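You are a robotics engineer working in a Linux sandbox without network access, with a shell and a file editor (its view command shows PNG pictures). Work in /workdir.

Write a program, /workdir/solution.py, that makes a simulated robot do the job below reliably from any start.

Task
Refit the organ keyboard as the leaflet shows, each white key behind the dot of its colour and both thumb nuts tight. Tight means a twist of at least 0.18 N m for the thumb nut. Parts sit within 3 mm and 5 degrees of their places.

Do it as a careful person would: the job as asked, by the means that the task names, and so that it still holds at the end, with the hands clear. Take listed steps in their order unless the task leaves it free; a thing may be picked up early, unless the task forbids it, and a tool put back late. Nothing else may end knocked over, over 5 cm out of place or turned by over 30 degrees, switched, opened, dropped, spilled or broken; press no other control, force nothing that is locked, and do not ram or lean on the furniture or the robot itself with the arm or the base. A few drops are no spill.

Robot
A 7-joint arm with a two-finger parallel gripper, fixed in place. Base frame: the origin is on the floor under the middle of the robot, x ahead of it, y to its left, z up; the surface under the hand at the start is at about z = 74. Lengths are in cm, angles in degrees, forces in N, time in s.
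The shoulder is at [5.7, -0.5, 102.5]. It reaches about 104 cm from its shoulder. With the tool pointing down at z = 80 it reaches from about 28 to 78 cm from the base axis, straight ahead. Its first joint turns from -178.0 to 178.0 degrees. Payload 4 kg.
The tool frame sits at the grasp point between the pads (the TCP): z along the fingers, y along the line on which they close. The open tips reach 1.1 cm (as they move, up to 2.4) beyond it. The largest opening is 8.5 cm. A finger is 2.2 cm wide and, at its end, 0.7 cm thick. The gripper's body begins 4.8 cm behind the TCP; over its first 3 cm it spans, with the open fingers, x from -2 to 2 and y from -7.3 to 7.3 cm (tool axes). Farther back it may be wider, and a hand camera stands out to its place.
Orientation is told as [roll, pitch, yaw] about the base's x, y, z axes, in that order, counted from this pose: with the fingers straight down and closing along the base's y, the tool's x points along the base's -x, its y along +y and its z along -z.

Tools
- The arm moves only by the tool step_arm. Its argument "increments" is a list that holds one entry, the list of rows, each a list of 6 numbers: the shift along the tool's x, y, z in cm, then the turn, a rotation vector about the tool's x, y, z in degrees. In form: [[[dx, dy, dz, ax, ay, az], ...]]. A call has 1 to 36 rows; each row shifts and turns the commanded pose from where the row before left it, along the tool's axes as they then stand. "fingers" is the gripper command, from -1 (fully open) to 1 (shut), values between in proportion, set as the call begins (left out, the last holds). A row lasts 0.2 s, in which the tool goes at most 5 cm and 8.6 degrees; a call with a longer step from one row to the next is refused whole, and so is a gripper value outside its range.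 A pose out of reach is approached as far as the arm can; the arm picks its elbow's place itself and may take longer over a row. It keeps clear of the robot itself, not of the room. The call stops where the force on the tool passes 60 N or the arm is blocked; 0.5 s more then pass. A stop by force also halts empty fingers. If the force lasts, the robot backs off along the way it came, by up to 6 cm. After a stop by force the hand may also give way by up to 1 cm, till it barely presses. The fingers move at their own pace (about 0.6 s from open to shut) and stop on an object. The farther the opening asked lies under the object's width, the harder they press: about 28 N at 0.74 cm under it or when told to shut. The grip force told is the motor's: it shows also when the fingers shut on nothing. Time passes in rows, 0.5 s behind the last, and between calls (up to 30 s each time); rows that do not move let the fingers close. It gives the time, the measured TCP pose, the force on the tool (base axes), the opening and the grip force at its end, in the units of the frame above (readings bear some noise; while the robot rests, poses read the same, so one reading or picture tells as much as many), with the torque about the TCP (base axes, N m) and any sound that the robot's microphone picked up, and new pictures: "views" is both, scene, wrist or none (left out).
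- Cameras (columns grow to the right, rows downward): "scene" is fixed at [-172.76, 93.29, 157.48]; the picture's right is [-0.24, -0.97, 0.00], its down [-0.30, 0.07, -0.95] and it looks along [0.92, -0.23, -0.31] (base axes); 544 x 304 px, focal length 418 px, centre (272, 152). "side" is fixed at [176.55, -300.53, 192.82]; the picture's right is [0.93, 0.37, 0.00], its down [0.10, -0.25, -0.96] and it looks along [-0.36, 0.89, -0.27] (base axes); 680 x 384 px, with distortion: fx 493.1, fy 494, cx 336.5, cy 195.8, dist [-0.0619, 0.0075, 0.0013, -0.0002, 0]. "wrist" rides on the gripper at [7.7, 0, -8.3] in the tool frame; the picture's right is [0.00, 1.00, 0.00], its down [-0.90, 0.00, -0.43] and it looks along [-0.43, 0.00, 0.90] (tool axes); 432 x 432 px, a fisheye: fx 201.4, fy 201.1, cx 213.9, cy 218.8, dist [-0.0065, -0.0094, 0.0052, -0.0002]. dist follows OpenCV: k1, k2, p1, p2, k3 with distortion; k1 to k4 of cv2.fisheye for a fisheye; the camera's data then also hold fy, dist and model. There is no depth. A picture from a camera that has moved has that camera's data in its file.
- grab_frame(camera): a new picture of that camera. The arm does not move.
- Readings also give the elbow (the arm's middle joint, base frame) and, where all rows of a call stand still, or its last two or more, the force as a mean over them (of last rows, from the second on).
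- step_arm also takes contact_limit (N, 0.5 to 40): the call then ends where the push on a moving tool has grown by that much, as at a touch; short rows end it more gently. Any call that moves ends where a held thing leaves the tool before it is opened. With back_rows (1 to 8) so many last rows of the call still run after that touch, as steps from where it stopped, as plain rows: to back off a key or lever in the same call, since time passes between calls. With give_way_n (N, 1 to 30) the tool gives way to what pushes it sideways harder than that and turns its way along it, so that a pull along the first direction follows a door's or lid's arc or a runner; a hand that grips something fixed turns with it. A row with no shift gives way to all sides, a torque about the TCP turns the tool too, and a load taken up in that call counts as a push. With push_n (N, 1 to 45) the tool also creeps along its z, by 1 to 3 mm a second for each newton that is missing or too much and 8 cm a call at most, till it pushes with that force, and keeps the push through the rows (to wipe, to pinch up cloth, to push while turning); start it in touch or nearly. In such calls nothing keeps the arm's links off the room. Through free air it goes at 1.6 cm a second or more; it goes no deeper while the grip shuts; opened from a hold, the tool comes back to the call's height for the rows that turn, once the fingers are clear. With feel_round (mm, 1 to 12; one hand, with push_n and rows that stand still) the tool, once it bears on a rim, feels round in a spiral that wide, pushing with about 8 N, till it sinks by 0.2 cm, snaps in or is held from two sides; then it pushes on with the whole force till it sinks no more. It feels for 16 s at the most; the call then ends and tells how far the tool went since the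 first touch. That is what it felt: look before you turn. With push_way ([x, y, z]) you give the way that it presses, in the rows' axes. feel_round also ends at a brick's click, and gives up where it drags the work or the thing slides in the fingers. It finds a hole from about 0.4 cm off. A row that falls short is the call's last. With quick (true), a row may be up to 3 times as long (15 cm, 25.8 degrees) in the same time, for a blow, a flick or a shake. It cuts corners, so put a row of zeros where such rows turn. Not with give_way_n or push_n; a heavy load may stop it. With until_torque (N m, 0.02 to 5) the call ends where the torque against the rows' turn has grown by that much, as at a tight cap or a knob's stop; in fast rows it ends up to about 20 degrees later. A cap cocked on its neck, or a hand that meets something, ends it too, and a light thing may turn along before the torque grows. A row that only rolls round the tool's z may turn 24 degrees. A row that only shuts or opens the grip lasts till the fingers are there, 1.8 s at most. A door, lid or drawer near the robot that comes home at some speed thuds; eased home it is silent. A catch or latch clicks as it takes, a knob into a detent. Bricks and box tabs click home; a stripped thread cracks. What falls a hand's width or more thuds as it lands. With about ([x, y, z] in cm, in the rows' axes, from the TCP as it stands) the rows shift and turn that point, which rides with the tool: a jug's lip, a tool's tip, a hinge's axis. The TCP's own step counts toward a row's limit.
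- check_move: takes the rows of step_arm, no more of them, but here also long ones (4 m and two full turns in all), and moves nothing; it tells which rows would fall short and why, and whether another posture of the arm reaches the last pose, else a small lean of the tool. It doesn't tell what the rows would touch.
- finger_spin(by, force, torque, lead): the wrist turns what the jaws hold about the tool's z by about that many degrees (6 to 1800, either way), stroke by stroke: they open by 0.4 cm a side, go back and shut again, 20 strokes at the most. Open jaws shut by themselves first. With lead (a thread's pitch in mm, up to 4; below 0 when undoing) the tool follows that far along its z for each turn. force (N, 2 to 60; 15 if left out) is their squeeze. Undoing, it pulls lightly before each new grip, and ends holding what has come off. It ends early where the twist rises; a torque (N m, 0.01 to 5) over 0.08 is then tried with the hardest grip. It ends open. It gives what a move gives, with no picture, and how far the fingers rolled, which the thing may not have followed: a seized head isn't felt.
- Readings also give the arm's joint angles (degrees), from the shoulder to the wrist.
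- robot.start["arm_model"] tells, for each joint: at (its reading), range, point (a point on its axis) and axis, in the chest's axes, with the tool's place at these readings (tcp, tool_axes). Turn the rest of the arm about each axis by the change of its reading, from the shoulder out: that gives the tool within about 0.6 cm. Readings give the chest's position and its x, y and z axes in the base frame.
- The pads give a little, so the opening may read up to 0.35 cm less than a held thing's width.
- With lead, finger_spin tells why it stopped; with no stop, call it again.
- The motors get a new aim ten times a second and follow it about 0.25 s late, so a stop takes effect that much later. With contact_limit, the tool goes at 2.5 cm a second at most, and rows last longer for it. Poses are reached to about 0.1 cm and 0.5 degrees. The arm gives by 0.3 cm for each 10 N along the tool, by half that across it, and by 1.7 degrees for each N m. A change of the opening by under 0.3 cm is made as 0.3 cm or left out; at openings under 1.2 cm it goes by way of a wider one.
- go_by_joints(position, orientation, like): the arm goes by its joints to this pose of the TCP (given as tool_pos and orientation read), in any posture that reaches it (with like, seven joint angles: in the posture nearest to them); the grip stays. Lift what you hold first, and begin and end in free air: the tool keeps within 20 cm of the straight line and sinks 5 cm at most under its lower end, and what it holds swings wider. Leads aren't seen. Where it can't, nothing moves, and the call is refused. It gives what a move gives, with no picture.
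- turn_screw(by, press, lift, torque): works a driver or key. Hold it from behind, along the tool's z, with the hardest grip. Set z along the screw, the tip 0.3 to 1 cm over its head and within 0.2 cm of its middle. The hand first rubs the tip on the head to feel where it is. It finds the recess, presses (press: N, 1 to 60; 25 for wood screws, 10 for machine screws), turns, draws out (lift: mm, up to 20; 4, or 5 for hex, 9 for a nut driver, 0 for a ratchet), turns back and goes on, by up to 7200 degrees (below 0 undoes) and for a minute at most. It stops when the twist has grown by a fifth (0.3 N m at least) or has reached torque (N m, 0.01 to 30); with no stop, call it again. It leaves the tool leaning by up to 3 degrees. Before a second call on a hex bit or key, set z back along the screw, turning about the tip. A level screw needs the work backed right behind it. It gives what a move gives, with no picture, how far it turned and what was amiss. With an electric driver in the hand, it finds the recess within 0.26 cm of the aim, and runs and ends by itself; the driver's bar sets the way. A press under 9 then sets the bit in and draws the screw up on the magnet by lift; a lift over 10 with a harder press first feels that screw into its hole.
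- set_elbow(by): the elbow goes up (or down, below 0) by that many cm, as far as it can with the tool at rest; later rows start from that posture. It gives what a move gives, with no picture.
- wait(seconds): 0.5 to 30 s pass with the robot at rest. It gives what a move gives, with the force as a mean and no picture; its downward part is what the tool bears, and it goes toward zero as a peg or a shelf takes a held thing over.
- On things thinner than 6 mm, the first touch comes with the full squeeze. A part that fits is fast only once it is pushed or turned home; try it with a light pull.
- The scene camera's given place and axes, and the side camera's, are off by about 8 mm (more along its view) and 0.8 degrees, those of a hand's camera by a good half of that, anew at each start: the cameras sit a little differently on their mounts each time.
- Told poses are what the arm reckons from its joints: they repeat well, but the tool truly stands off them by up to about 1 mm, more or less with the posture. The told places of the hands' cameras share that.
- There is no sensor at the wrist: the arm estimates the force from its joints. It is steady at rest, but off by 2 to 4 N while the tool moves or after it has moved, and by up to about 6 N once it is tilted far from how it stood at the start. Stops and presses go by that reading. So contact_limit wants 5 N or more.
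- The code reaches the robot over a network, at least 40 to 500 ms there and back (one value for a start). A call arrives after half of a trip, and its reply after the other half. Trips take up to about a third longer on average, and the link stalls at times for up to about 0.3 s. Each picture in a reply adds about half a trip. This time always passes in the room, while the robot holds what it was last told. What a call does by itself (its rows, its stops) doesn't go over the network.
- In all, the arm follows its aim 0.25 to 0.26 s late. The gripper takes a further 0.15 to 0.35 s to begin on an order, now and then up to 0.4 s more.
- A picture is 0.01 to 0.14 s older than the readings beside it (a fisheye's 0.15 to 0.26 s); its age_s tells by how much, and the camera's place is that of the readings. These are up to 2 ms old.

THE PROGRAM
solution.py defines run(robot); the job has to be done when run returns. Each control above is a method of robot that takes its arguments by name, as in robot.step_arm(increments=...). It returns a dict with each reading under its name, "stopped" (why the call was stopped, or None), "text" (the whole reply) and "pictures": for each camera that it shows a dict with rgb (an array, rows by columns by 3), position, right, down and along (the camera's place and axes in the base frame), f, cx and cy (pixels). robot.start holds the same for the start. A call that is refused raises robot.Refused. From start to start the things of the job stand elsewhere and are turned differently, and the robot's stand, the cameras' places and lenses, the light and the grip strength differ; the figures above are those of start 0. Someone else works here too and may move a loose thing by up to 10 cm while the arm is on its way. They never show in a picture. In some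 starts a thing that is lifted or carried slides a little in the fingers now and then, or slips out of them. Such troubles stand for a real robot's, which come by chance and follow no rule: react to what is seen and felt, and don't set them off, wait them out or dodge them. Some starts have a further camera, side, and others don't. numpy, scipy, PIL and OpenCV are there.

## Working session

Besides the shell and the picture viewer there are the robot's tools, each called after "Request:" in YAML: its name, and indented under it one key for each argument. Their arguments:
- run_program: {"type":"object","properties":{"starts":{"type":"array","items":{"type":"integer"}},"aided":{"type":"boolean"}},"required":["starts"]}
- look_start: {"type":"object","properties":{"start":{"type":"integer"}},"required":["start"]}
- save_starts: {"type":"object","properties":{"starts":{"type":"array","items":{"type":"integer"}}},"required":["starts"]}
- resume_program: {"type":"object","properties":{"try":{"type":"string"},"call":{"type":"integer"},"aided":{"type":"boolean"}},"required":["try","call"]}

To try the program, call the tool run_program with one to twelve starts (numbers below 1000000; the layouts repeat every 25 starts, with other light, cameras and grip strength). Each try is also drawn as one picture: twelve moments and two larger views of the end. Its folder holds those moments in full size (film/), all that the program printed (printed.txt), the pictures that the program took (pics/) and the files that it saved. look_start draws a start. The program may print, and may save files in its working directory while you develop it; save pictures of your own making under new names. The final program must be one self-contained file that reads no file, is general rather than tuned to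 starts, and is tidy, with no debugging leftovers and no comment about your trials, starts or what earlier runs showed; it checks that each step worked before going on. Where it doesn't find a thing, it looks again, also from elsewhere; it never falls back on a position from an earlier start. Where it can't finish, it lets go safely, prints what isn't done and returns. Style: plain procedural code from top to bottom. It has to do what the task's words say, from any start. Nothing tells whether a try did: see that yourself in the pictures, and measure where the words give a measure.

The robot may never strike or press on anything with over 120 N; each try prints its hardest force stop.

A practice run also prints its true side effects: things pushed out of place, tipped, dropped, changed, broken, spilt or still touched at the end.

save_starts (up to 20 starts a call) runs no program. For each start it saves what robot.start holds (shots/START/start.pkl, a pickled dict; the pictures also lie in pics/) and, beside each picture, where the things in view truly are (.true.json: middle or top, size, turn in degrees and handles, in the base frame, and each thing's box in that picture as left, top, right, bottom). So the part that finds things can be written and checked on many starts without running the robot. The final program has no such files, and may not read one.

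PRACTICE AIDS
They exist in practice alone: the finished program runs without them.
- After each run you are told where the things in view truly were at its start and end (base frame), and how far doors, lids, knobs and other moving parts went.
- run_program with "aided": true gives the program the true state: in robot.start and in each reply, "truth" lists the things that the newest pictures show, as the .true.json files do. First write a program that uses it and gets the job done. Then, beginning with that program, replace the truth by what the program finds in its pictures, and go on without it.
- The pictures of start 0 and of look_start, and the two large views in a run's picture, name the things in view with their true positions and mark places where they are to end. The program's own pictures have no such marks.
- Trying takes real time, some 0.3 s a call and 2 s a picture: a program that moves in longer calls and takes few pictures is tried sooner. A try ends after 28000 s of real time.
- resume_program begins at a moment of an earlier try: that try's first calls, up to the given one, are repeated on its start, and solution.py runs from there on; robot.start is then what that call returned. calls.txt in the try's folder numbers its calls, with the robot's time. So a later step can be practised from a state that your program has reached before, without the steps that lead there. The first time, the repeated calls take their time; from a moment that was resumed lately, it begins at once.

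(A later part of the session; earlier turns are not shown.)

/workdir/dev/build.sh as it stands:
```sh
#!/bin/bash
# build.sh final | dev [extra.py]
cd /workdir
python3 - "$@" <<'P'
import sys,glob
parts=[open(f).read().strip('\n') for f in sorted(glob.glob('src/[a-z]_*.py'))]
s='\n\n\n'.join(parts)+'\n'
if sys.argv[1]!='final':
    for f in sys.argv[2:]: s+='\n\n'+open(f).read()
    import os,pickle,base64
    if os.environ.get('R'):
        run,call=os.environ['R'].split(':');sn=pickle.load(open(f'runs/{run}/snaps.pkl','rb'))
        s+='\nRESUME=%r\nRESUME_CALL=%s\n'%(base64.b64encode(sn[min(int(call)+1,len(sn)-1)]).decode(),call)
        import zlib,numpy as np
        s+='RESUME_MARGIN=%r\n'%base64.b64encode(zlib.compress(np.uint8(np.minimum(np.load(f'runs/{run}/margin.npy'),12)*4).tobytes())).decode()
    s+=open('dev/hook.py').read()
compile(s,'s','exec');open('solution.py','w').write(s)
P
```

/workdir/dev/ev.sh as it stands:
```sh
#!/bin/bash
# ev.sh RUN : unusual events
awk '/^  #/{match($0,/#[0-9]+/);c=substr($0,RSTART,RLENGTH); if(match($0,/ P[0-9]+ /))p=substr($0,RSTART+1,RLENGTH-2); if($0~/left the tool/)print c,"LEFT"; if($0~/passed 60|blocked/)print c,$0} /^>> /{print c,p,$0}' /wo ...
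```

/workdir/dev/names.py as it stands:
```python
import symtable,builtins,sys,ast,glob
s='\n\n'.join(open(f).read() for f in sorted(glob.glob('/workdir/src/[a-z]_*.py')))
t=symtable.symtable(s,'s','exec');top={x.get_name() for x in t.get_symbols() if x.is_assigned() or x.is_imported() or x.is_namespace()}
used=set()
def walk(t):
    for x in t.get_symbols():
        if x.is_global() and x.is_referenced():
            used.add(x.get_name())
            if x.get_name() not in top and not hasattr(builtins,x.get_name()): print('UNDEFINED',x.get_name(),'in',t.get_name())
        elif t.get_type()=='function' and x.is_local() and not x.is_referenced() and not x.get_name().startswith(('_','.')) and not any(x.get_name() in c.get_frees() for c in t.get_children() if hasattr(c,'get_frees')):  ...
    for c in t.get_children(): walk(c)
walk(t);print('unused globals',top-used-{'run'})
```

```bash
cd /workdir && cat src/a_shapes.py
```

```text
"""Refit the organ keyboard: white keys from left to right, black keys, rail, thumb nuts.

Every pose is found by fitting a part's drawn edges to the hand camera's picture.
Lengths are in cm. Poses are 4 x 4 matrices. A part's own frame lies in the middle
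of its underside, with y along it (towards a key's tail) and z up.
"""
import cv2
import numpy as np
from scipy import fft
from scipy.optimize import least_squares
from scipy.spatial.transform import Rotation

# ---------------------------------------------------------------- dimensions

TABLE_Z = 74.0                           # nominal; measured again by touch
TIP = 2.4                                # fingertips beyond the TCP, jaws nearly shut
ARM_AXIS = np.array([6.0, 0.0])          # the first joint's axis
TOOL_DOWN = np.diag([-1.0, 1.0, -1.0, 1.0])

PITCH = 2.35                             # from one white key to the next
SLOTS = ([-9.4 + 1.41 * (i + 0.5) for i in range(5)]
         + [-2.35 + 9.4 / 7 * (i + 0.5) for i in range(7)] + [3.5 * PITCH])   # x of the rear pins
WHITE_SLOTS = [0, 2, 4, 5, 7, 9, 11, 12]
BLACK_SLOTS = [1, 3, 6, 8, 10]
SHANKS = [1.31] * 3 + [1.243] * 4 + [2.25]
COLOURS = ["red", "orange", "yellow", "green", "teal", "blue", "purple", "pink"]
DOT_RGB = np.array([[235, 45, 40], [255, 135, 45], [255, 230, 60], [75, 150, 60],
                    [65, 190, 170], [70, 85, 180], [150, 80, 160], [255, 155, 175]], float)
PIN_Y = 6.12                             # the row of rear pins and studs
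STUD_X = 11.15
DOT_Y, DOT_Z = -9.3, 1.49
BASE_Z, FELT_Z, CHEEK_Z = 1.45, 2.44, 3.74
KEY_HEIGHT, RAIL_HEIGHT, NUT_HEIGHT = 1.2, 1.0, 1.5
WHITE_HOLE_Y, BLACK_HOLE_Y = 5.35, 3.0

# ---------------------------------------------------------------- poses


def frame(x=0.0, y=0.0, z=0.0, yaw=0.0):
    pose = np.eye(4)
    pose[:3, :3] = Rotation.from_euler("z", yaw, degrees=True).as_matrix()
    pose[:3, 3] = x, y, z
    return pose


def twist(six):
    """The pose made of a shift (cm) and a rotation vector (degrees)."""
    pose = np.eye(4)
    pose[:3, :3] = Rotation.from_rotvec(np.asarray(six[3:6], float), degrees=True).as_matrix()
    pose[:3, 3] = six[:3]
    return pose


def untwist(pose):
    return np.r_[pose[:3, 3], Rotation.from_matrix(pose[:3, :3]).as_rotvec(degrees=True)]


def inverse(pose):
    back = np.eye(4)
    back[:3, :3] = pose[:3, :3].T
    back[:3, 3] = -pose[:3, :3].T @ pose[:3, 3]
    return back


def apply(pose, points):
    return np.asarray(points, float) @ pose[:3, :3].T + pose[:3, 3]


def unit(v):
    return v / (np.linalg.norm(v, axis=-1, keepdims=True) + 1e-12)


def wrap(angle):
    return (angle + 180.0) % 360.0 - 180.0


def yaw_of(pose):
    return np.degrees(np.arctan2(-pose[0, 1], pose[1, 1]))


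def tilt_of(pose):
    return np.degrees(np.arccos(np.clip(pose[2, 2], -1, 1)))


def raised(pose, dz):
    return frame(z=dz) @ pose


# ---------------------------------------------------------------- shapes
# A shape is a list of convex solids, which hide what lies behind them, and a
# table of edge points: place, direction, outward normal, the normals of the two
# faces that meet there, the colour step from outside to inside, a weight, and
# whether the edge shows only against the background.

LIGHTER, DARKER, LESS_BLUE, ANY_STEP = (1, 1, 1), (-1, -1, -1), (0.3, -0.3, -1), (0, 0, 0)
TO_FELT, TO_WOOD, TO_METAL, TO_BRASS = (1, -1.8, 0), (1, -0.8, 0), (0.5, 0, 1), (1, -0.5, -0.3)
WOOD_RGB = np.array([150, 85, 50])


def rectangle(x0, x1, y0, y1, z):
    return np.array([[x0, y0, z], [x1, y0, z], [x1, y1, z], [x0, y1, z]], float)


def circle(x, y, z, radius, n=16):
    angle = (np.arange(n) + 0.5) * 2 * np.pi / n
    return np.stack([x + radius * np.cos(angle), y + radius * np.sin(angle), np.full(n, z)], 1)


def solid(bottom, top):
    """A convex solid between two counter-clockwise polygons; its planes are sides, bottom, top."""
    normals = unit(np.cross(np.roll(bottom, -1, 0) - bottom, top - bottom))
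    normals = np.vstack([normals, [0, 0, -1], [0, 0, 1]])
    offsets = (normals * np.vstack([bottom, bottom[0], top[0]])).sum(1)
    return {"bottom": bottom, "top": top, "normals": normals, "offsets": offsets}


def box(x0, x1, y0, y1, z0, z1):
    x0, x1 = sorted((x0, x1))
    y0, y1 = sorted((y0, y1))
    return solid(rectangle(x0, x1, y0, y1, z0), rectangle(x0, x1, y0, y1, z1))


def edge(a, b, outward, face_a, face_b, step, weight, gap=0.45, skyline=False):
    length = np.linalg.norm(b - a)
    inset = min(0.15, length / 3)
    n = max(1, int(length / gap))
    along = inset + (np.arange(n) + 0.5) / n * (length - 2 * inset)
    rest = np.r_[unit(b - a), outward, face_a, face_b, step, weight, skyline]
    return np.hstack([a + along[:, None] * unit(b - a), np.tile(rest, (n, 1))])


def marks(polygon, step, weight=1.0, sides=None, gap=0.45):
    """The rim of a level patch, which shows whenever the patch is seen from above."""
    rows = []
    for i in range(len(polygon)) if sides is None else sides:
        a, b = polygon[i], polygon[(i + 1) % len(polygon)]
        rows.append(edge(a, b, unit(np.cross(b - a, [0, 0, 1])), [0, 0, 1], [0, 0, 0], step, weight, gap))
    return np.vstack(rows)


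def disc(x, y, z, radius, step, weight=1.0, n=16):
    return marks(circle(x, y, z, radius / np.cos(np.pi / n), n), step, weight, gap=9)


def outline(solids, step, weight=1.0, skyline=True, gap=0.45):
    """The edges of solids, which show where they bound them in the picture."""
    rows = []
    for s in solids:
        n, faces = len(s["top"]), s["normals"]
        for i in range(n):
            j = (i + 1) % n
            for a, b, other in ((s["bottom"][i], s["bottom"][j], faces[n]), (s["top"][i], s["top"][j], faces[n + 1]),
                                (s["bottom"][j], s["top"][j], faces[j])):
                rows.append(edge(a, b, unit(faces[i] + other), faces[i], other, step, weight, gap, skyline))
    return np.vstack(rows)


def shape(solids, *edges):
    return {"solids": solids, "edges": np.vstack(edges) if edges else np.zeros((0, 20))}


def shank_x(i):
    """How far white key i's shank lies to the right of its head."""
    return SLOTS[WHITE_SLOTS[i]] - (i - 3.5) * PITCH


def white_shape(i):
    x, head = shank_x(i), PITCH / 2 - 0.05
    left, right = x - SHANKS[i] / 2, x + SHANKS[i] / 2
    corners = [(-head, -8.95), (head, -8.95), (head, -4.45), (right, -4.45), (right, 8.95),
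               (left, 8.95), (left, -4.45), (-head, -4.45)]
    top = np.array([[cx, cy, KEY_HEIGHT] for cx, cy in corners])
    sides = [k for k in range(8) if np.linalg.norm(top[k] - top[(k + 1) % 8]) > 0.25]
    solids = [box(-head, head, -8.95, -4.45, 0, KEY_HEIGHT), box(left, right, -4.45, 8.95, 0, KEY_HEIGHT),
              box(x - 0.4, x + 0.4, 7.65, 8.95, KEY_HEIGHT, 2.5)]
    hole = rectangle(x - 0.23, x + 0.23, WHITE_HOLE_Y - 0.23, WHITE_HOLE_Y + 0.23, KEY_HEIGHT)
    return shape(solids, marks(top, LIGHTER, sides=sides), marks(solids[2]["top"], LIGHTER, gap=0.3),
                 marks(hole, DARKER, 1.5, gap=0.2), disc(0, -7.54, KEY_HEIGHT + 0.03, 0.79, DOT_RGB[i] - 255, 1.3, 24))


def black_shapes():
    """A black key, and the same with only the edges of its tail, which alone stand out in its dark slot."""
    solids = [box(-0.55, 0.55, -6.55, 6.6, 0, KEY_HEIGHT),
              solid(rectangle(-0.55, 0.55, -6.55, 0.55, KEY_HEIGHT), rectangle(-0.47, 0.47, -6.1, 0.55, 2.15)),
              box(-0.38, 0.38, 5.37, 6.6, KEY_HEIGHT, 2.39)]
    hole = rectangle(-0.23, 0.23, BLACK_HOLE_Y - 0.22, BLACK_HOLE_Y + 0.21, KEY_HEIGHT)
    knob_face = [edge(*solids[2][rim][:2], [0, -1, 0], [0, -1, 0], [0, 0, 0], step, 1.0, 0.07)
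                 for rim, step in (("bottom", DARKER), ("top", LIGHTER))]
    ends = outline(solids, DARKER, gap=0.07)
    close = np.vstack([marks(hole, DARKER, sides=(0, 2), gap=0.07), *knob_face, outline(solids[2:], DARKER, gap=0.2),
                       ends[abs(ends[:, 3]) > 0.9]])
    whole, tail = np.vstack([close, outline(solids[:2], DARKER, gap=0.3)]), close[close[:, 1] > 2]
    return [shape(solids, edges[(edges[:, 14] > -0.9) | (edges[:, 2] < 1)]) for edges in (whole, tail)]


def rail_shape():
    bar = box(-0.8, 0.8, -12.4, 12.4, 0, RAIL_HEIGHT)
    holes = [disc(0, y, RAIL_HEIGHT, 0.355, DARKER, 1.5, 12) for y in (-STUD_X, STUD_X)]
    return shape([bar], marks(bar["top"], ANY_STEP), *holes)


def nut_shape(upright):
    head_z, collar_z = (0.5, 0.0) if upright else (0.0, 1.0)
    head = solid(circle(0, 0, head_z, 1.3, 24), circle(0, 0, head_z + 1, 1.3, 24))
    collar = solid(circle(0, 0, collar_z, 0.78), circle(0, 0, collar_z + 0.5, 0.78))
    return shape([head, collar], outline([head], TO_BRASS, gap=9), disc(0, 0, NUT_HEIGHT, 0.315, DARKER, 1.5))


def corners_of(form):
    return np.vstack([s[rim] for s in form["solids"] for rim in ("bottom", "top")])


def placed(form, pose):
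    """A shape moved to a pose."""
    edges = form["edges"].copy()
    edges[:, :3] = apply(pose, edges[:, :3])
    edges[:, 3:15] = (edges[:, 3:15].reshape(-1, 3) @ pose[:3, :3].T).reshape(-1, 12)
    solids = [{"bottom": apply(pose, s["bottom"]), "top": apply(pose, s["top"]), "normals": s["normals"] @ pose[:3, :3].T,
               "offsets": s["offsets"] + s["normals"] @ pose[:3, :3].T @ pose[:3, 3]} for s in form["solids"]]
    return shape(solids, edges)


def spots(form):
    """The edges of a shape's dots and holes."""
    return form["edges"][form["edges"][:, 18] > 1]


def rolled(form, angle, step):
    """A shape as it lies when rolled over about its length, known by its outline and whatever spots show."""
    pose = twist([0, 0, 0, 0, angle, 0])
    corners = apply(pose, corners_of(form))
    pose[:3, 3] = -(corners[:, 0].min() + corners[:, 0].max()) / 2, 0, -corners[:, 2].min()
    return placed(shape(form["solids"], outline(form["solids"], step, gap=0.3), spots(form)), pose)


def bed_shape():
    base = box(-12.56, 12.56, -10.37, 10.27, 0, 1.37)
    cheeks = [box(s * 9.65, s * 12.56, -8.16, 10.27, 1.37, 3.67) for s in (-1, 1)]
    felts = [box(-9.65, 9.65, y - 0.9, y + 0.9, 2.3, FELT_Z) for y in (-5.98, -1.78, PIN_Y)]
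    studs = [solid(circle(s * STUD_X, PIN_Y, 3.67, 0.27), circle(s * STUD_X, PIN_Y, 5.85, 0.27)) for s in (-1, 1)]
    dots = [disc((i - 3.5) * PITCH, DOT_Y, DOT_Z, 0.6, DOT_RGB[i] - WOOD_RGB, 1.5) for i in range(8)]
    along_felts = outline(felts, TO_FELT, 0.6, False, 0.6)
    return shape([base] + cheeks + felts + studs, outline([base] + cheeks, TO_WOOD, 0.7),
                 along_felts[abs(along_felts[:, 3]) > 0.9], outline(studs, TO_METAL, 0.5, False), *dots)


def tip_at(opening):
    """How far the fingertips reach beyond the TCP; they draw back as the jaws open."""
    return TIP - 1.25 * (max(opening, 0) / 8.5) ** 2.8


def hand_shape(opening):
    """What the gripper hides, in the tool frame, with a margin."""
    tip = tip_at(opening) + 0.25
    solids = [box(-1.2, 1.2, -7.5, 7.5, -12, -5.0)]
    for s in (-1, 1):
        solids.append(box(-1.3, 1.3, s * (opening / 2 - 0.12), s * (opening / 2 + 1.6), tip - 5, tip))
        solids.append(box(-2.0, 2.0, s * (opening / 3 + 0.2), s * (opening / 2 + 4.2), -7, tip - 3.8))
    return shape(solids)


def kind(label):
    """The name of a part from its label, which also tells how it lies."""
    return label.split()[0]


WHITES = [white_shape(i) for i in range(8)]
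BLACK, BLACK_TAIL = black_shapes()
RAIL, NUT, BED = rail_shape(), nut_shape(True), bed_shape()
PINS = shape([box(x - 0.25, x + 0.25, y - 0.25, y + 0.25, FELT_Z, top) for x, y, top in
              [(x, PIN_Y, 3.45) for x in SLOTS] + [(SLOTS[slot], -1.8, 3.0) for slot in BLACK_SLOTS]
              + [((i - 3.5) * PITCH, -6.0, 3.0) for i in range(8)]])

ROLLS = {"facing left": -90, "facing right": 90, "overturned": 180}
FORMS = dict(zip(COLOURS, WHITES), black=BLACK, rail=RAIL, nut=NUT, bed=BED)
FORMS.update({f"{name} {way}": rolled(FORMS[name], angle, ANY_STEP if name == "black" else LIGHTER)
              for name in COLOURS + ["black"] for way, angle in ROLLS.items()})
FORMS.update({"rail facing left": rolled(RAIL, -90, ANY_STEP), "nut facing left": rolled(shape(NUT["solids"]), -90, LESS_BLUE),
              "nut overturned": nut_shape(False)})
HALF_SIZES = {label: abs(corners_of(form)[:, :2]).max(0) for label, form in FORMS.items()}

WHITE_SEATS = [frame((i - 3.5) * PITCH, PIN_Y - WHITE_HOLE_Y, FELT_Z) for i in range(8)]
BLACK_SEATS = [frame(SLOTS[slot], PIN_Y - BLACK_HOLE_Y, FELT_Z) for slot in BLACK_SLOTS]
RAIL_SEAT = frame(0, PIN_Y, CHEEK_Z, 90)
NUT_SEATS = [frame(side * STUD_X, PIN_Y, CHEEK_Z + RAIL_HEIGHT) for side in (-1, 1)]
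```

```bash
cd /workdir && dev/build.sh dev && python3 dev/names.py; grep -c RESUME= solution.py
```

```text
unused local moved in misses
unused local y in dots_match
unused local z in dots_match
unused local pose in white_at
unused local nudges in black_at
unused local y in rail_holes
unused local patch in both_ways
unused local table_z in both_ways
unused local form in beds_in
unused local share in swing
unused local bed in misses
unused local points in fit_stray
unused local patch in stray_in
unused local nudges in stray_in
unused local pose in forget
unused local pose in look_alikes
unused local width in choose_grip
unused local shifts in choose_grip
unused local cos in free_spot
unused local sin in free_spot
unused globals {'middle_grip', 'ROLLS', 'white_shape'}
0
```

Request:
run_program:
  starts: [100,101,103,104,105,108,121,124]

```text
start 100: the program ran to its end; ended at 2673 s after 1140 calls; force stops 0; side effects: none; picture: runs/030_start100/film.png
truly, at the start (base frame, cm): key bed middle [46.0, 45.9, 77.0], turned -46.0 degrees; red dot key middle [60.1, 19.8, 75.2], turned -45.0 degrees; orange dot key middle [28.0, 52.6, 75.2], turned -44.0 degrees; yellow dot key middle [50.1, 27.1, 75.2], turned -47.0 degrees; green dot key middle [15.2, 64.6, 75.2], turned -43.0 degrees; teal dot key middle [24.3, 55.6, 75.2], turned -50.0 degrees; blue dot key middle [64.9, 16.5, 75.2], turned -54.0 degrees; purple dot key middle [18.3, 60.1, 75.2], turned -44.0 degrees; pink dot key middle [57.9, 25.6, 75.2], turned -55.0 degrees; black key middle [27.7, 69.4, 75.2], turned 49.0 degrees; black key middle [37.8, 74.7, 75.2], turned 76.0 degrees; black key middle [76.6, 14.7, 75.2], turned -67.0 degrees; black key middle [9.9,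 71.2, 75.2], turned -32.0 degrees; black key middle [68.1, 34.2, 75.2], turned -139.0 degrees; key rail middle [33.1, 35.5, 74.5], turned -50.0 degrees; thumb nut middle [71.4, 43.2, 74.7], turned -16.0 degrees
truly, at the end (base frame, cm): key bed middle [46.0, 46.0, 77.0], turned -47.0 degrees; red dot key middle [40.9, 52.5, 77.7], turned -47.0 degrees; orange dot key middle [42.6, 50.8, 77.7], turned -47.0 degrees; yellow dot key middle [44.2, 49.1, 77.7], turned -47.0 degrees; green dot key middle [45.8, 47.4, 77.7], turned -47.0 degrees; teal dot key middle [47.4, 45.7, 77.7], turned -47.0 degrees; blue dot key middle [49.1, 44.0, 77.7], turned -47.0 degrees; purple dot key middle [50.7, 42.3, 77.7], turned -47.0 degrees; pink dot key middle [52.3, 40.5, 77.7], turned -47.0 degrees; black key middle [43.3, 53.4, 77.7], turned -46.0 degrees; black key middle [45.2, 51.4, 77.7], turned -46.0 degrees; black key middle [48.1, 48.4, 77.7], turned -46.0 degrees; black key middle [51.8, 44.4, 77.7], turned -47.0 degrees; black key middle [49.9, 46.4, 77.7], turned -46.0 degrees; key rail middle [50.6, 50.1, 78.3], turned -47.0 degrees; thumb nut middle [86.0, 38.7, 74.7], turned -69.0 degrees
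Stopped: the nut part could not be fitted.
Not fitted: nut
cpu 172.471885829

start 101: the program ran to its end; ended at 1528 s after 595 calls; force stops 0; side effects: none; picture: runs/030_start101/film.png
truly, at the start (base frame, cm): key bed middle [43.5, 43.9, 77.0], turned -52.0 degrees; red dot key middle [50.1, 10.9, 75.2], turned -46.0 degrees; orange dot key middle [21.9, 48.0, 75.2], turned -41.0 degrees; yellow dot key middle [45.2, 21.1, 75.2], turned -42.0 degrees; green dot key middle [7.0, 56.6, 75.2], turned -47.0 degrees; teal dot key middle [16.5, 50.2, 75.2], turned -44.0 degrees; blue dot key middle [56.5, 8.3, 75.2], turned -53.0 degrees; purple dot key middle [10.4, 52.9, 75.2], turned -50.0 degrees; pink dot key middle [46.9, 15.9, 75.2], turned -43.0 degrees; black key middle [24.0, 61.9, 75.2], turned 47.0 degrees; black key middle [31.2, 66.0, 75.2], turned 22.0 degrees; black key middle [64.1, 1.3, 75.2], turned -52.0 degrees; black key middle [11.3, 71.9, 75.2], turned -55.0 degrees; black key middle [59.1, 24.1, 75.2], turned -139.0 degrees; key rail middle [30.2, 30.4, 74.5], turned -66.0 degrees; thumb nut middle [58.9, 33.1, 74.7], turned -18.0 degrees
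truly, at the end (base frame, cm): key bed middle [43.5, 44.0, 77.0], turned -52.0 degrees; red dot key middle [39.1, 51.0, 77.7], turned -52.0 degrees; orange dot key middle [40.5, 49.1, 77.7], turned -52.0 degrees; yellow dot key middle [42.0, 47.2, 77.7], turned -52.0 degrees; green dot key middle [43.4, 45.4, 77.7], turned -52.0 degrees; teal dot key middle [44.9, 43.6, 77.7], turned -52.0 degrees; blue dot key middle [46.3, 41.7, 77.7], turned -52.0 degrees; purple dot key middle [47.8, 39.8, 77.7], turned -52.0 degrees; pink dot key middle [49.2, 38.0, 77.7], turned -52.0 degrees; black key middle [43.2, 49.4, 77.7], turned -52.0 degrees; black key middle [45.8, 46.2, 77.7], turned -52.0 degrees; black key middle [41.6, 51.7, 77.7], turned -52.0 degrees; black key middle [47.4, 44.0, 77.7], turned -52.0 degrees; black key middle [49.2, 41.9, 77.7], turned -52.0 degrees; key rail middle [48.5, 47.7, 78.3], turned -52.0 degrees; thumb nut middle [41.6, 56.5, 79.5], turned -71.0 degrees
The keyboard is refitted and both thumb nuts are tight.
cpu 28.041264962

start 103: the program ran to its end; ended at 1500 s after 586 calls; force stops 0; side effects: none; picture: runs/030_start103/film.png
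truly, at the start (base frame, cm): key bed middle [37.4, 43.5, 77.0], turned -47.0 degrees; red dot key middle [50.1, 17.2, 75.2], turned -49.0 degrees; orange dot key middle [18.7, 48.7, 75.2], turned -52.0 degrees; yellow dot key middle [41.5, 24.4, 75.2], turned -46.0 degrees; green dot key middle [7.6, 62.2, 75.2], turned -51.0 degrees; teal dot key middle [11.4, 50.1, 75.2], turned -45.0 degrees; blue dot key middle [49.9, 9.5, 75.2], turned -40.0 degrees; purple dot key middle [11.2, 57.1, 75.2], turned -47.0 degrees; pink dot key middle [44.9, 20.0, 75.2], turned -51.0 degrees; black key middle [21.0, 65.8, 75.2], turned 38.0 degrees; black key middle [25.3, 68.4, 75.2], turned 49.0 degrees; black key middle [63.6, 11.4, 75.2], turned -64.0 degrees; black key middle [7.7, 75.2, 75.2], turned -42.0 degrees; black key middle [60.5, 31.0, 75.2], turned -135.0 degrees; key rail middle [19.9, 29.5, 74.5], turned 132.0 degrees; thumb nut middle [60.5, 40.7, 74.7], turned 179.0 degrees
truly, at the end (base frame, cm): key bed middle [37.5, 43.5, 77.0], turned -47.0 degrees; red dot key middle [32.4, 50.1, 77.7], turned -47.0 degrees; orange dot key middle [34.0, 48.4, 77.7], turned -47.0 degrees; yellow dot key middle [35.6, 46.7, 77.7], turned -47.0 degrees; green dot key middle [37.2, 45.0, 77.7], turned -47.0 degrees; teal dot key middle [38.8, 43.3, 77.7], turned -47.0 degrees; blue dot key middle [40.4, 41.6, 77.7], turned -47.0 degrees; purple dot key middle [42.0, 39.8, 77.7], turned -47.0 degrees; pink dot key middle [43.6, 38.1, 77.7], turned -47.0 degrees; black key middle [39.6, 45.9, 77.7], turned -47.0 degrees; black key middle [43.2, 42.0, 77.7], turned -47.0 degrees; black key middle [34.8, 51.1, 77.7], turned -47.0 degrees; black key middle [41.3, 44.0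, 77.7], turned -47.0 degrees; black key middle [36.7, 48.9, 77.7], turned -47.0 degrees; key rail middle [42.0, 47.7, 78.3], turned 133.0 degrees; thumb nut middle [34.4, 55.9, 79.5], turned 137.0 degrees
The keyboard is refitted and both thumb nuts are tight.
cpu 31.280151255

start 104: the program ran to its end; ended at 1719 s after 595 calls; force stops 0; side effects: none; picture: runs/030_start104/film.png
truly, at the start (base frame, cm): key bed middle [40.6, 39.5, 77.0], turned -49.0 degrees; red dot key middle [48.2, 11.1, 75.2], turned -43.0 degrees; orange dot key middle [20.9, 43.2, 75.2], turned -41.0 degrees; yellow dot key middle [43.0, 18.8, 75.2], turned -47.0 degrees; green dot key middle [8.5, 57.6, 75.2], turned -46.0 degrees; teal dot key middle [17.4, 47.8, 75.2], turned -43.0 degrees; blue dot key middle [55.5, 8.8, 75.2], turned -48.0 degrees; purple dot key middle [10.9, 51.6, 75.2], turned -45.0 degrees; pink dot key middle [50.4, 19.1, 75.2], turned -45.0 degrees; black key middle [27.2, 59.3, 75.2], turned 38.0 degrees; black key middle [29.4, 66.4, 75.2], turned 43.0 degrees; black key middle [59.1, -0.3, 75.2], turned -46.0 degrees; black key middle [6.1, 68.1, 75.2], turned -55.0 degrees; black key middle [60.5, 25.8, 75.2], turned -133.0 degrees; key rail middle [27.0, 27.7, 74.5], turned -66.0 degrees; thumb nut middle [62.3, 31.4, 74.7], turned -56.0 degrees
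truly, at the end (base frame, cm): key bed middle [40.6, 39.5, 77.0], turned -49.0 degrees; red dot key middle [35.7, 46.3, 77.7], turned -49.0 degrees; orange dot key middle [37.3, 44.5, 77.7], turned -49.0 degrees; yellow dot key middle [38.8, 42.8, 77.7], turned -49.0 degrees; green dot key middle [40.4, 41.0, 77.7], turned -49.0 degrees; teal dot key middle [42.0, 39.2, 77.7], turned -48.0 degrees; blue dot key middle [43.5, 37.5, 77.7], turned -49.0 degrees; purple dot key middle [45.1, 35.7, 77.7], turned -49.0 degrees; pink dot key middle [46.6, 33.9, 77.7], turned -48.0 degrees; black key middle [38.1, 47.1, 77.7], turned -49.0 degrees; black key middle [46.2, 37.9, 77.7], turned -49.0 degrees; black key middle [40.0, 44.9, 77.7], turned -49.0 degrees; black key middle [44.4, 39.9, 77.7], turned -48.0 degrees; black key middle [42.7, 41.9, 77.7], turned -49.0 degrees; key rail middle [45.3, 43.6, 78.3], turned -49.0 degrees; thumb nut middle [37.8, 51.9, 79.5], turned -20.0 degrees
The keyboard is refitted and both thumb nuts are tight.
cpu 30.234165661000002

start 105: the program ran to its end; ended at 2047 s after 731 calls; force stops 0; side effects: none; picture: runs/030_start105/film.png
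truly, at the start (base frame, cm): key bed middle [46.4, 33.2, 77.0], turned -144.0 degrees; red dot key middle [60.0, 4.0, 75.2], turned -44.0 degrees; orange dot key middle [29.8, 39.5, 75.2], turned -39.0 degrees; yellow dot key middle [51.6, 13.7, 75.2], turned -45.0 degrees; green dot key middle [18.5, 51.2, 75.2], turned -45.0 degrees; teal dot key middle [20.8, 40.8, 75.2], turned -41.0 degrees; blue dot key middle [67.1, 4.6, 75.2], turned -48.0 degrees; purple dot key middle [19.8, 45.9, 75.2], turned -45.0 degrees; pink dot key middle [54.6, 6.7, 75.2], turned -47.0 degrees; black key middle [30.8, 56.1, 75.2], turned 41.0 degrees; black key middle [39.3, 58.9, 75.2], turned 52.0 degrees; black key middle [75.4, 5.8, 75.2], turned -48.0 degrees; black key middle [20.4, 63.5, 75.2], turned -68.0 degrees; black key middle [65.2, 17.2, 75.2], turned -129.0 degrees; key rail middle [33.6, 17.6, 74.5], turned 122.0 degrees; thumb nut middle [64.8, 26.9, 74.7], turned -73.0 degrees
truly, at the end (base frame, cm): key bed middle [46.4, 33.2, 77.0], turned -144.0 degrees; red dot key middle [53.6, 37.3, 77.7], turned -144.0 degrees; orange dot key middle [51.7, 36.0, 77.7], turned -144.0 degrees; yellow dot key middle [49.8, 34.6, 77.7], turned -144.0 degrees; green dot key middle [47.9, 33.2, 77.7], turned -144.0 degrees; teal dot key middle [46.0, 31.8, 77.7], turned -144.0 degrees; blue dot key middle [44.1, 30.4, 77.7], turned -144.0 degrees; purple dot key middle [42.2, 29.1, 77.7], turned -144.0 degrees; pink dot key middle [40.2, 27.7, 77.7], turned -144.0 degrees; black key middle [46.4, 29.2, 77.7], turned -144.0 degrees; black key middle [54.2, 34.9, 77.7], turned -144.0 degrees; black key middle [44.2, 27.6, 77.7], turned -144.0 degrees; black key middle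 [48.6, 30.8, 77.7], turned -144.0 degrees; black key middle [51.9, 33.2, 77.7], turned -144.0 degrees; key rail middle [50.0, 28.1, 78.3], turned 36.0 degrees; thumb nut middle [59.0, 34.7, 79.5], turned -129.0 degrees
The keyboard is refitted and both thumb nuts are tight.
cpu 62.483183758

start 108: the program ran to its end; ended at 1598 s after 660 calls; force stops 0; side effects: none; picture: runs/030_start108/film.png
truly, at the start (base frame, cm): key bed middle [35.7, 43.1, 77.0], turned -43.0 degrees; red dot key middle [50.5, 17.6, 75.2], turned -46.0 degrees; orange dot key middle [19.1, 48.6, 75.2], turned -46.0 degrees; yellow dot key middle [42.3, 25.7, 75.2], turned -46.0 degrees; green dot key middle [12.2, 66.8, 75.2], turned -43.0 degrees; teal dot key middle [12.7, 52.2, 75.2], turned -37.0 degrees; blue dot key middle [53.0, 10.7, 75.2], turned -46.0 degrees; purple dot key middle [9.2, 56.5, 75.2], turned -45.0 degrees; pink dot key middle [46.0, 22.1, 75.2], turned -42.0 degrees; black key middle [36.4, 63.4, 75.2], turned 48.0 degrees; black key middle [24.4, 64.1, 75.2], turned 33.0 degrees; black key middle [67.8, 10.5, 75.2], turned -3.0 degrees; black key middle [6.1, 71.8, 75.2], turned -62.0 degrees; black key middle [58.9, 27.5, 75.2], turned -132.0 degrees; key rail middle [22.9, 27.0, 74.5], turned -38.0 degrees; thumb nut middle [55.0, 36.9, 74.7], turned 39.0 degrees
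truly, at the end (base frame, cm): key bed middle [35.7, 43.1, 77.0], turned -43.0 degrees; red dot key middle [30.3, 49.3, 77.7], turned -43.0 degrees; orange dot key middle [32.0, 47.7, 77.7], turned -43.0 degrees; yellow dot key middle [33.7, 46.1, 77.7], turned -43.0 degrees; green dot key middle [35.5, 44.5, 77.7], turned -44.0 degrees; teal dot key middle [37.1, 42.9, 77.7], turned -43.0 degrees; blue dot key middle [38.8, 41.3, 77.7], turned -43.0 degrees; purple dot key middle [40.5, 39.6, 77.7], turned -43.0 degrees; pink dot key middle [42.2, 38.0, 77.7], turned -43.0 degrees; black key middle [34.6, 48.4, 77.7], turned -43.0 degrees; black key middle [39.6, 43.7, 77.7], turned -44.0 degrees; black key middle [32.6, 50.4, 77.7], turned -43.0 degrees; black key middle [37.7, 45.6, 77.7], turned -43.0 degrees; black key middle [41.5, 41.9, 77.7], turned -43.0 degrees; key rail middle [40.0, 47.4, 78.3], turned -44.0 degrees; thumb nut middle [31.9, 55.2, 79.5], turned -12.0 degrees
The keyboard is refitted and both thumb nuts are tight.
cpu 35.733437495

start 121: the program ran to its end; ended at 1987 s after 787 calls; force stops 0; side effects: none; picture: runs/030_start121/film.png
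truly, at the start (base frame, cm): key bed middle [53.0, 3.8, 77.0], turned -85.0 degrees; red dot key middle [46.3, -23.6, 75.2], turned -91.0 degrees; orange dot key middle [41.9, 22.9, 75.2], turned -89.0 degrees; yellow dot key middle [46.5, -12.5, 75.2], turned -90.0 degrees; green dot key middle [50.6, 38.8, 75.2], turned -88.0 degrees; teal dot key middle [45.1, 28.6, 75.2], turned -83.0 degrees; blue dot key middle [49.4, -30.4, 75.2], turned -86.0 degrees; purple dot key middle [46.4, 33.5, 75.2], turned -90.0 degrees; pink dot key middle [46.2, -17.9, 75.2], turned -87.0 degrees; black key middle [60.1, 28.0, 75.2], turned 0.0 degrees; black key middle [70.0, 28.4, 75.2], turned -28.0 degrees; black key middle [60.6, -36.0, 75.2], turned -83.0 degrees; black key middle [40.0, 43.6, 75.2], turned -79.0 degrees; black key middle [60.2, -20.1, 75.2], turned 177.0 degrees; key rail middle [36.4, 5.8, 74.5], turned -93.0 degrees; thumb nut middle [65.5, -15.9, 74.7], turned -104.0 degrees
truly, at the end (base frame, cm): key bed middle [53.0, 3.9, 77.0], turned -85.0 degrees; red dot key middle [53.1, 12.2, 77.7], turned -85.0 degrees; orange dot key middle [53.3, 9.8, 77.7], turned -85.0 degrees; yellow dot key middle [53.5, 7.5, 77.7], turned -85.0 degrees; green dot key middle [53.7, 5.1, 77.7], turned -85.0 degrees; teal dot key middle [54.0, 2.8, 77.7], turned -85.0 degrees; blue dot key middle [54.2, 0.4, 77.7], turned -85.0 degrees; purple dot key middle [54.3, -1.9, 77.7], turned -85.0 degrees; pink dot key middle [54.5, -4.3, 77.7], turned -85.0 degrees; black key middle [55.8, 8.6, 77.7], turned -85.0 degrees; black key middle [56.4, 1.8, 77.7], turned -85.0 degrees; black key middle [56.6, -0.9, 77.7], turned -85.0 degrees; black key middle [55.5, 11.4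, 77.7], turned -85.0 degrees; black key middle [56.1, 4.5, 77.7], turned -85.0 degrees; key rail middle [59.1, 4.5, 78.3], turned 95.0 degrees; thumb nut middle [60.1, -6.7, 79.5], turned -135.0 degrees
The keyboard is refitted and both thumb nuts are tight.
cpu 60.518870885999995

start 124: the program ran to its end; ended at 1540 s after 606 calls; force stops 0; side effects: none; picture: runs/030_start124/film.png
truly, at the start (base frame, cm): key bed middle [48.3, 41.2, 77.0], turned -35.0 degrees; red dot key middle [63.3, 14.9, 75.2], turned -51.0 degrees; orange dot key middle [31.1, 48.8, 75.2], turned -45.0 degrees; yellow dot key middle [56.9, 24.7, 75.2], turned -46.0 degrees; green dot key middle [21.7, 63.2, 75.2], turned -45.0 degrees; teal dot key middle [26.9, 51.8, 75.2], turned -38.0 degrees; blue dot key middle [69.1, 12.2, 75.2], turned -39.0 degrees; purple dot key middle [23.1, 57.2, 75.2], turned -44.0 degrees; pink dot key middle [59.7, 19.7, 75.2], turned -50.0 degrees; black key middle [36.2, 62.0, 75.2], turned 37.0 degrees; black key middle [38.1, 66.6, 75.2], turned 38.0 degrees; black key middle [81.0, 11.0, 75.2], turned -70.0 degrees; black key middle [15.0, 66.3, 75.2], turned -52.0 degrees; black key middle [73.7, 25.8, 75.2], turned -126.0 degrees; key rail middle [53.4, 6.6, 74.5], turned -48.0 degrees; thumb nut middle [70.4, 36.0, 74.7], turned -61.0 degrees
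truly, at the end (base frame, cm): key bed middle [48.3, 41.2, 77.0], turned -35.0 degrees; red dot key middle [42.0, 46.6, 77.7], turned -35.0 degrees; orange dot key middle [43.9, 45.3, 77.7], turned -34.0 degrees; yellow dot key middle [45.8, 43.9, 77.7], turned -35.0 degrees; green dot key middle [47.9, 42.6, 77.7], turned -35.0 degrees; teal dot key middle [49.7, 41.3, 77.7], turned -35.0 degrees; blue dot key middle [51.6, 39.9, 77.7], turned -34.0 degrees; purple dot key middle [53.7, 38.6, 77.7], turned -35.0 degrees; pink dot key middle [55.6, 37.3, 77.7], turned -35.0 degrees; black key middle [46.4, 46.3, 77.7], turned -35.0 degrees; black key middle [54.3, 41.0, 77.7], turned -35.0 degrees; black key middle [49.9, 44.0, 77.7], turned -35.0 degrees; black key middle [44.1, 47.9, 77.7], turned -35.0 degrees; black key middle [52.0, 42.5, 77.7], turned -35.0 degrees; key rail middle [51.8, 46.3, 78.3], turned -35.0 degrees; thumb nut middle [42.7, 52.6, 79.5], turned 30.0 degrees
The keyboard is refitted and both thumb nuts are tight.
cpu 25.012116018
```

```bash
cd /workdir && cp -r src src_v4 && for s in 100; do echo == $s; dev/ev.sh 030_start$s | head -90; done
```

```text
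== 100
#297 P77 PUT
   -> black
#378 P93 PUT
   -> black
#448 P110 PUT
   -> black
#517 P127 PUT
   -> black
#595 P144 PICK nut False
#603 P147 STRAY nut ('nut', ([79.6 , 35.1 , 74.04]), (-0.7), 'tilt 4 share 0.64')
#614 P148 PICK nut False
#622 P151 STRAY nut ('nut facing left', ([80.5 , 36.81, 73.81]), (-134.4), 'tilt 10 share 0.65')
#622 P151 GRIP nut facing left [0. 0. 0.] 1.5
#633 P152 PICK nut facing left False
#642 P155 STRAY nut ('nut facing left', ([81.1 , 37.53, 73.85]), (-155.1), 'tilt 10 share 0.70')
#642 P155 GRIP nut facing left [0. 0. 0.] 1.5
#653 P156 PICK nut facing left False
#662 P159 STRAY nut ('nut facing left', ([81.94, 37.96, 73.84]), (-163.2), 'tilt 9 share 0.71')
#662 P159 GRIP nut facing left [0. 0. 0.] 1.5
#673 P160 PICK nut facing left False
#682 P163 STRAY nut ('nut facing left', ([83.11, 38.43, 73.73]), (-149.7), 'tilt 8 share 0.67')
#682 P163 GRIP nut facing left [0. 0. 0.] 1.5
#693 P164 PICK nut facing left False
#702 P167 STRAY nut None
#721 P170 PUT
   -> nut
#780 P185 PICK nut False
#788 P188 STRAY nut None
#804 P194 PICK nut False
#812 P197 STRAY nut None
#828 P203 PICK nut False
#836 P206 STRAY nut None
#852 P212 PICK nut False
#860 P215 STRAY nut None
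#876 P221 PICK nut False
#884 P224 STRAY nut None
#900 P230 PICK nut False
#908 P233 STRAY nut None
#924 P239 PICK nut False
#932 P242 STRAY nut None
#948 P248 PICK nut False
#956 P251 STRAY nut None
#972 P257 PICK nut False
#980 P260 STRAY nut ('nut facing left', ([83.94, 38.41, 74.1 ]), (-102.9), 'tilt 8 share 0.58')
#993 P262 TURNED nut facing left
#1002 P265 STRAY nut None
#1018 P271 PICK nut False
#1026 P274 STRAY nut None
#1042 P280 PICK nut False
#1050 P283 STRAY nut None
#1066 P289 PICK nut False
#1074 P292 STRAY nut None
#1090 P298 PICK nut False
#1098 P301 STRAY nut None
#1114 P307 PICK nut False
#1122 P310 STRAY nut None
#1138 P316 PICK nut False
```

View /workdir/runs/030_start100/film.png

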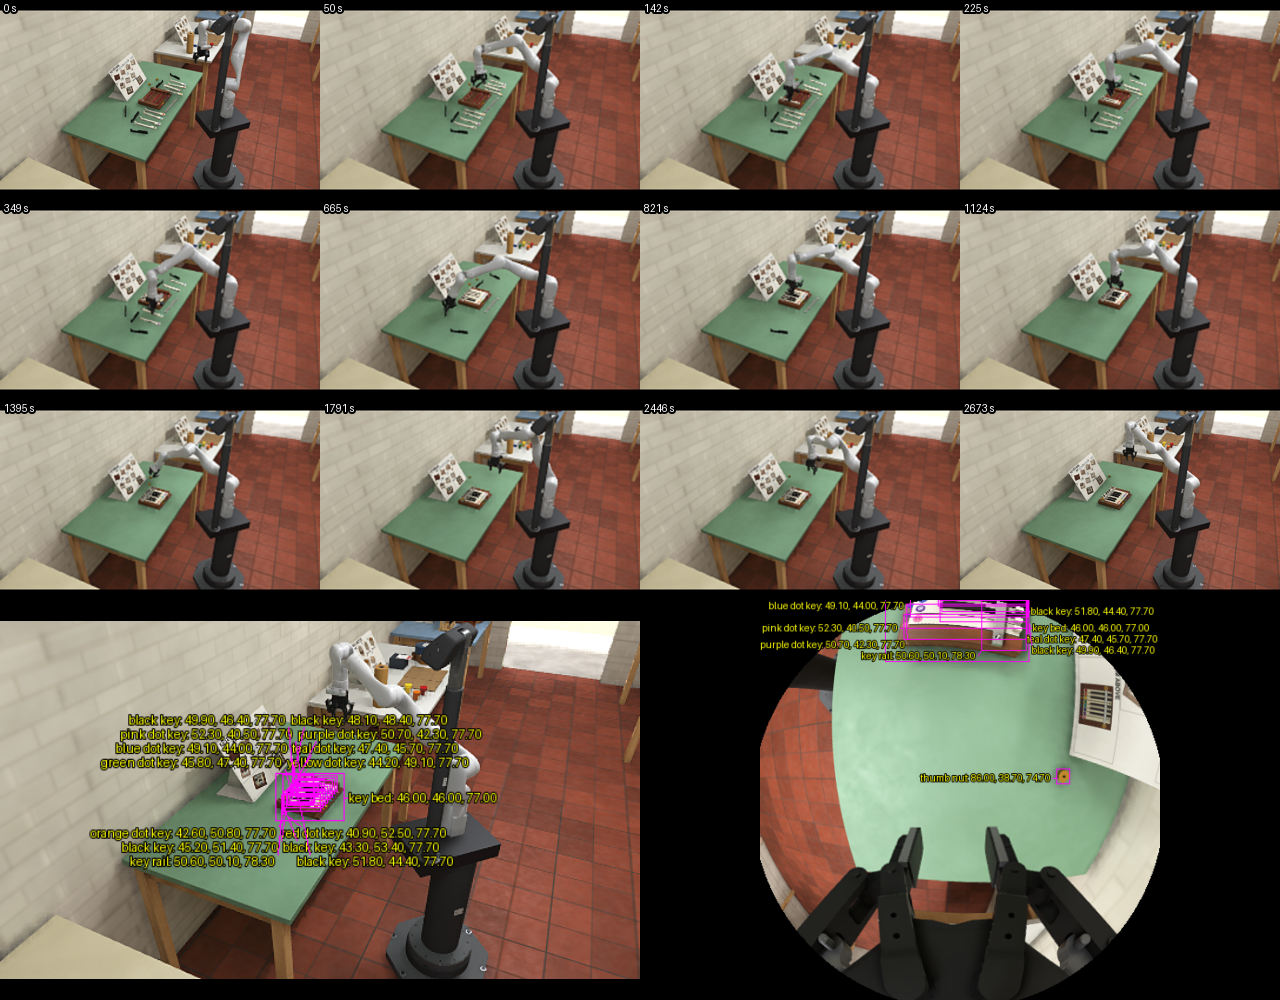

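```bash
cd /workdir && awk '/#58[3-9] |#59[0-9] |#60[0-9] |#61[0-5] /,0' runs/030_start100/trace.txt | sed 's/do_stage\/install\///' | cut -c1-190 | head -50; grep PARTS runs/030_start100/trace.txt | head -1 | cut -c1-700
```

```text
  #583 t=1136 do_stage/inspect/look P143 p=[45.57 50.92 85.07] pol=[ 52.  64. 172.   0.   0.] w=8.51 F=[-0.2 -1.8 -1.4] j3,7=-41,154  
>> bed True [ 46.12  46.02  74.01  -0.08  -0.14 -46.2 ] share 0.89
>> ends rail [-0.14  0.03 -0.    0.09  0.03  0.  ]
>> SEATED rail True share 0.85
>> INSPECT []
>> GRIP nut [0. 0. 0.] 1.5
  #584 t=1138 pick_up/grasp/set_fingers p=[45.57 50.93 85.08] pol=[ 52.  64. 172.   0.   0.] w=4.16 F=[-0.2 -1.8 -1.4] j3,7=-41,154  
  #585 t=1139 pick_up/grasp/travel/swing p=[43.47 48.39 85.12] pol=[ 52.  61. 171.   0.  -0.] w=4.16 F=[ 1.4 -0.7 -0.1] j3,7=-42,150  
  #586 t=1143 pick_up/grasp/travel/swing p=[69.99 25.58 85.08] pol=[ 22.  69. 140.   0.  -0.] w=4.16 F=[ 0.6 -1.7 -0.5] j3,7=-29,131  
  #587 t=1145 pick_up/grasp/travel/swing p=[76.68 33.2  85.07] pol=[ 25.  78. 140.   0. -19.] w=4.16 F=[-1.2 -3.5 -1.2] j3,7=-29,128  
  #588 t=1146 pick_up/grasp/travel/swing p=[76.69 33.12 84.23] pol=[ 25.  78. 140.  -0. -19.] w=4.16 F=[ 0.4 -2.5 -1.2] j3,7=-28,127  
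  #589 t=1148 pick_up/grasp/move p=[76.58 33.28 80.01] pol=[ 25.  78. 140.   0. -20.] w=4.16 F=[ 0.  -1.8 -1.1] j3,7=-28,126  
  #590 t=1150 pick_up/grasp/close_look/look P144 p=[76.64 33.31 80.06] pol=[ 25.  78. 139.   0. -20.] w=4.16 F=[ 0.2 -2.5 -0.7] j3,7=-28,126  
  #591 t=1151 pick_up/grasp/move p=[76.17 32.91 79.23] pol=[ 25.  78. 140.  -0. -19.] w=4.16 F=[ 0.7 -2.8 -1.6] j3,7=-27,125  
  #592 t=1154 pick_up/grasp/move p=[76.75 33.16 77.19] pol=[ 25.  78. 140.   0. -20.] w=4.16 F=[ 0.1 -2.1 -1.3] j3,7=-27,125  
  #593 t=1156 pick_up/grasp/set_fingers p=[76.74 33.15 77.21] pol=[ 25.  78. 140.   0. -20.] w=0.00 F=[-0.4 -2.1 -0.7] j3,7=-27,125  
  #594 t=1158 pick_up/grasp/set_fingers p=[76.73 33.15 77.2 ] pol=[ 25.  78. 140.   0. -20.] w=4.11 F=[-0.5 -2.2 -1.4] j3,7=-27,125  
  #595 t=1160 pick_up/grasp/move p=[76.73 33.17 80.26] pol=[ 25.  78. 140.   0. -20.] w=4.11 F=[-0.2 -1.5 -1. ] j3,7=-28,126  
>> PICK nut False
  #596 t=1162 whereabouts/find_stray/set_fingers p=[76.76 33.11 80.23] pol=[ 25.  78. 140.   0. -20.] w=8.51 F=[-0.2 -1.6 -0.9] j3,7=-28,126  
  #597 t=1164 whereabouts/find_stray/travel/swing p=[76.68 33.12 89.06] pol=[ 25.  78. 140.   0. -20.] w=8.51 F=[ 0.5 -2.3 -1.5] j3,7=-29,129  
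  #598 t=1166 whereabouts/find_stray/travel/swing p=[62.21 26.12 88.89] pol=[ 25.  62. 140.  -0.  -0.] w=8.51 F=[ 1.  -1.5 -1.1] j3,7=-31,126  
  #599 t=1167 whereabouts/find_stray/look P145 p=[62.28 26.15 88.96] pol=[ 25.  62. 140.  -0.  -0.] w=8.51 F=[ 0.9 -1.3 -1.4] j3,7=-31,126  
  #600 t=1171 whereabouts/find_stray/travel/swing p=[62.17 26.01 89.01] pol=[25. 62. 20.  0. -0.] w=8.51 F=[ 1.7 -1.  -1.6] j3,7=-4,18  
  #601 t=1172 whereabouts/find_stray/look P146 p=[62.25 26.17 89.  ] pol=[25. 62. 20. -0. -0.] w=8.51 F=[ 1.7 -1.2 -1.4] j3,7=-4,18  
  #602 t=1177 whereabouts/find_stray/travel/swing p=[62.15 26.13 89.01] pol=[  25.   62. -100.   -0.    0.] w=8.51 F=[ 0.4 -1.8 -0.9] j3,7=22,-90  
  #603 t=1178 whereabouts/find_stray/look P147 p=[62.21 26.18 89.04] pol=[  25.   62. -100.   -0.    0.] w=8.51 F=[ 0.4 -1.8 -0.8] j3,7=22,-90  
>> STRAY nut near [77.35 33.54 74.03] ('nut', array([79.6 , 35.1 , 74.04]), np.float64(-0.7), 'tilt 4 share 0.64')
>> GRIP nut [0. 0. 0.] 1.5
  #604 t=1183 pick_up/grasp/set_fingers p=[62.2  26.18 89.03] pol=[  25.   62. -100.   -0.    0.] w=4.07 F=[ 0.4 -1.8 -0.9] j3,7=22,-90  
  #605 t=1190 pick_up/grasp/travel/swing p=[70.59 25.04 89.1 ] pol=[ 21.  69. 139.   0.  -0.] w=4.07 F=[ 0.5 -0.9 -0.3] j3,7=-22,134  
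  #606 t=1192 pick_up/grasp/travel/swing p=[78.66 34.72 88.95] pol=[ 26.  81. 139.  -0. -25.] w=4.07 F=[-0.5 -1.6 -1.4] j3,7=-22,129  
  #607 t=1194 pick_up/grasp/travel/swing p=[78.7  34.65 84.35] pol=[ 25.  81. 139.   0. -25.] w=4.07 F=[-0.4 -2.5 -0.8] j3,7=-21,128  
  #608 t=1196 pick_up/grasp/move p=[78.78 34.67 80.32] pol=[ 25.  81. 139.   0. -25.] w=4.07 F=[-0.8 -2.4 -0.2] j3,7=-21,127  
  #609 t=1198 pick_up/grasp/close_look/look P148 p=[78.83 34.71 80.24] pol=[ 25.  81. 139.   0. -25.] w=4.07 F=[-0.9 -2.4 -0.1] j3,7=-21,127  
  #610 t=1199 pick_up/grasp/move p=[77.9  34.31 79.27] pol=[ 26.  80. 139.  -0. -25.] w=4.07 F=[-0.4 -2.1 -1.3] j3,7=-20,126  
  #611 t=1201 pick_up/grasp/move p=[78.64 34.65 77.41] pol=[ 26.  80. 139.  -0. -25.] w=4.07 F=[-1.  -3.1  0.7] j3,7=-20,126  
  #612 t=1203 pick_up/grasp/set_fingers p=[78.69 34.6  77.48] pol=[ 25.  81. 139.   0. -25.] w=0.00 F=[-1.4 -2.4  2.1] j3,7=-20,126  
  #613 t=1205 pick_up/grasp/set_fingers p=[78.68 34.63 77.41] pol=[ 25.  81. 139.   0. -25.] w=4.07 F=[-0.4 -2.5  0. ] j3,7=-20,126  
  #614 t=1207 pick_up/grasp/move p=[78.68 34.64 80.39] pol=[ 25.  81. 139.   0. -25.] w=4.07 F=[-1.  -3.3 -1.5] j3,7=-21,127  
>> PICK nut False
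  #615 t=1210 whereabouts/find_stray/set_fingers p=[78.69 34.64 80.41] pol=[ 25.  81. 139.   0. -25.] w=8.51 F=[-1.  -3.3 -1.5] j3,7=-21,127  
  #616 t=1211 whereabouts/find_stray/travel/swing p=[78.67 34.69 89.03] pol=[ 26.  81. 139.   0. -25.] w=8.51 F=[ 0.4 -2.  -1.7] j3,7=-22,129  
  #617 t=1214 whereabouts/find_stray/travel/swing p=[62.49 25.58 89.01] pol=[ 24.  62. 140.  -0.  -0.] w=8.51 F=[ 0.9 -1.  -1. ] j3,7=-24,129  
  #618 t=1215 whereabouts/find_stray/look P149 p=[62.5  25.68 88.95] pol=[ 24.  62. 140.  -0.   0.] w=8.51 F=[ 0.8 -1.  -1. ] j3,7=-24,129  
  #619 t=1219 whereabouts/find_stray/travel/swing p=[62.45 25.65 89.02] pol=[24. 62. 20. -0. -0.] w=8.51 F=[ 0.5 -1.5 -1.5] j3,7=4,21  
  #620 t=1220 whereabouts/find_stray/look P150 p=[62.47 25.67 89.04] pol=[24. 62. 20. -0. -0.] w=8.51 F=[ 0.4 -1.6 -1.4] j3,7=4,22  
  #621 t=1225 whereabouts/find_stray/travel/swing p=[62.45 25.65 89.08] pol=[  24.   62. -100.   -0.   -0.] w=8.51 F=[ 0.2 -1.7 -1.5] j3,7=29,-87  
  #622 t=1226 whereabouts/find_stray/look P151 p=[62.44 25.7  89.04] pol=[  24.   62. -100.   -0.    0.] w=8.51 F=[ 0.  -1.7 -1.7] j3,7=29,-87  
>> STRAY nut near [79.6  35.1  74.03] ('nut facing left', array([80.5 , 36.81, 73.81]), np.float64(-134.4), 'tilt 10 share 0.65')
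>> PARTS [('rail', 33.1, 35.5, 40.6, 0.8), ('black', 27.6, 69.5, 48.2, 0.7), ('blue', 64.9, 16.5, -53.9, 0.7), ('black', 37.6, 74.8, 75.6, 0.7), ('red', 60.0, 19.8, -44.7, 0.7), ('teal', 24.3, 55.6, -49.7, 0.7), ('black', 76.6, 14.9, -67.3, 0.7), ('orange', 28.0, 52.5, -43.9, 0.7), ('black', 68.2, 34.4, -138.9, 0.6), ('black', 9.9, 71.3, -31.8, 0.6), ('yellow', 50.0, 27.1, -47.2, 0.6), ('green', 15.1, 64.6, -43.1, 0.6), ('purple', 18.1, 60.1, -43.9, 0.6), ('pink', 57.8, 25.5, -54.7, 0.5), ('nut', 77.3, 33.5, -0.2, 0.4), ('nut', 71.3, 43.4, 1.1, 0.4)]
```

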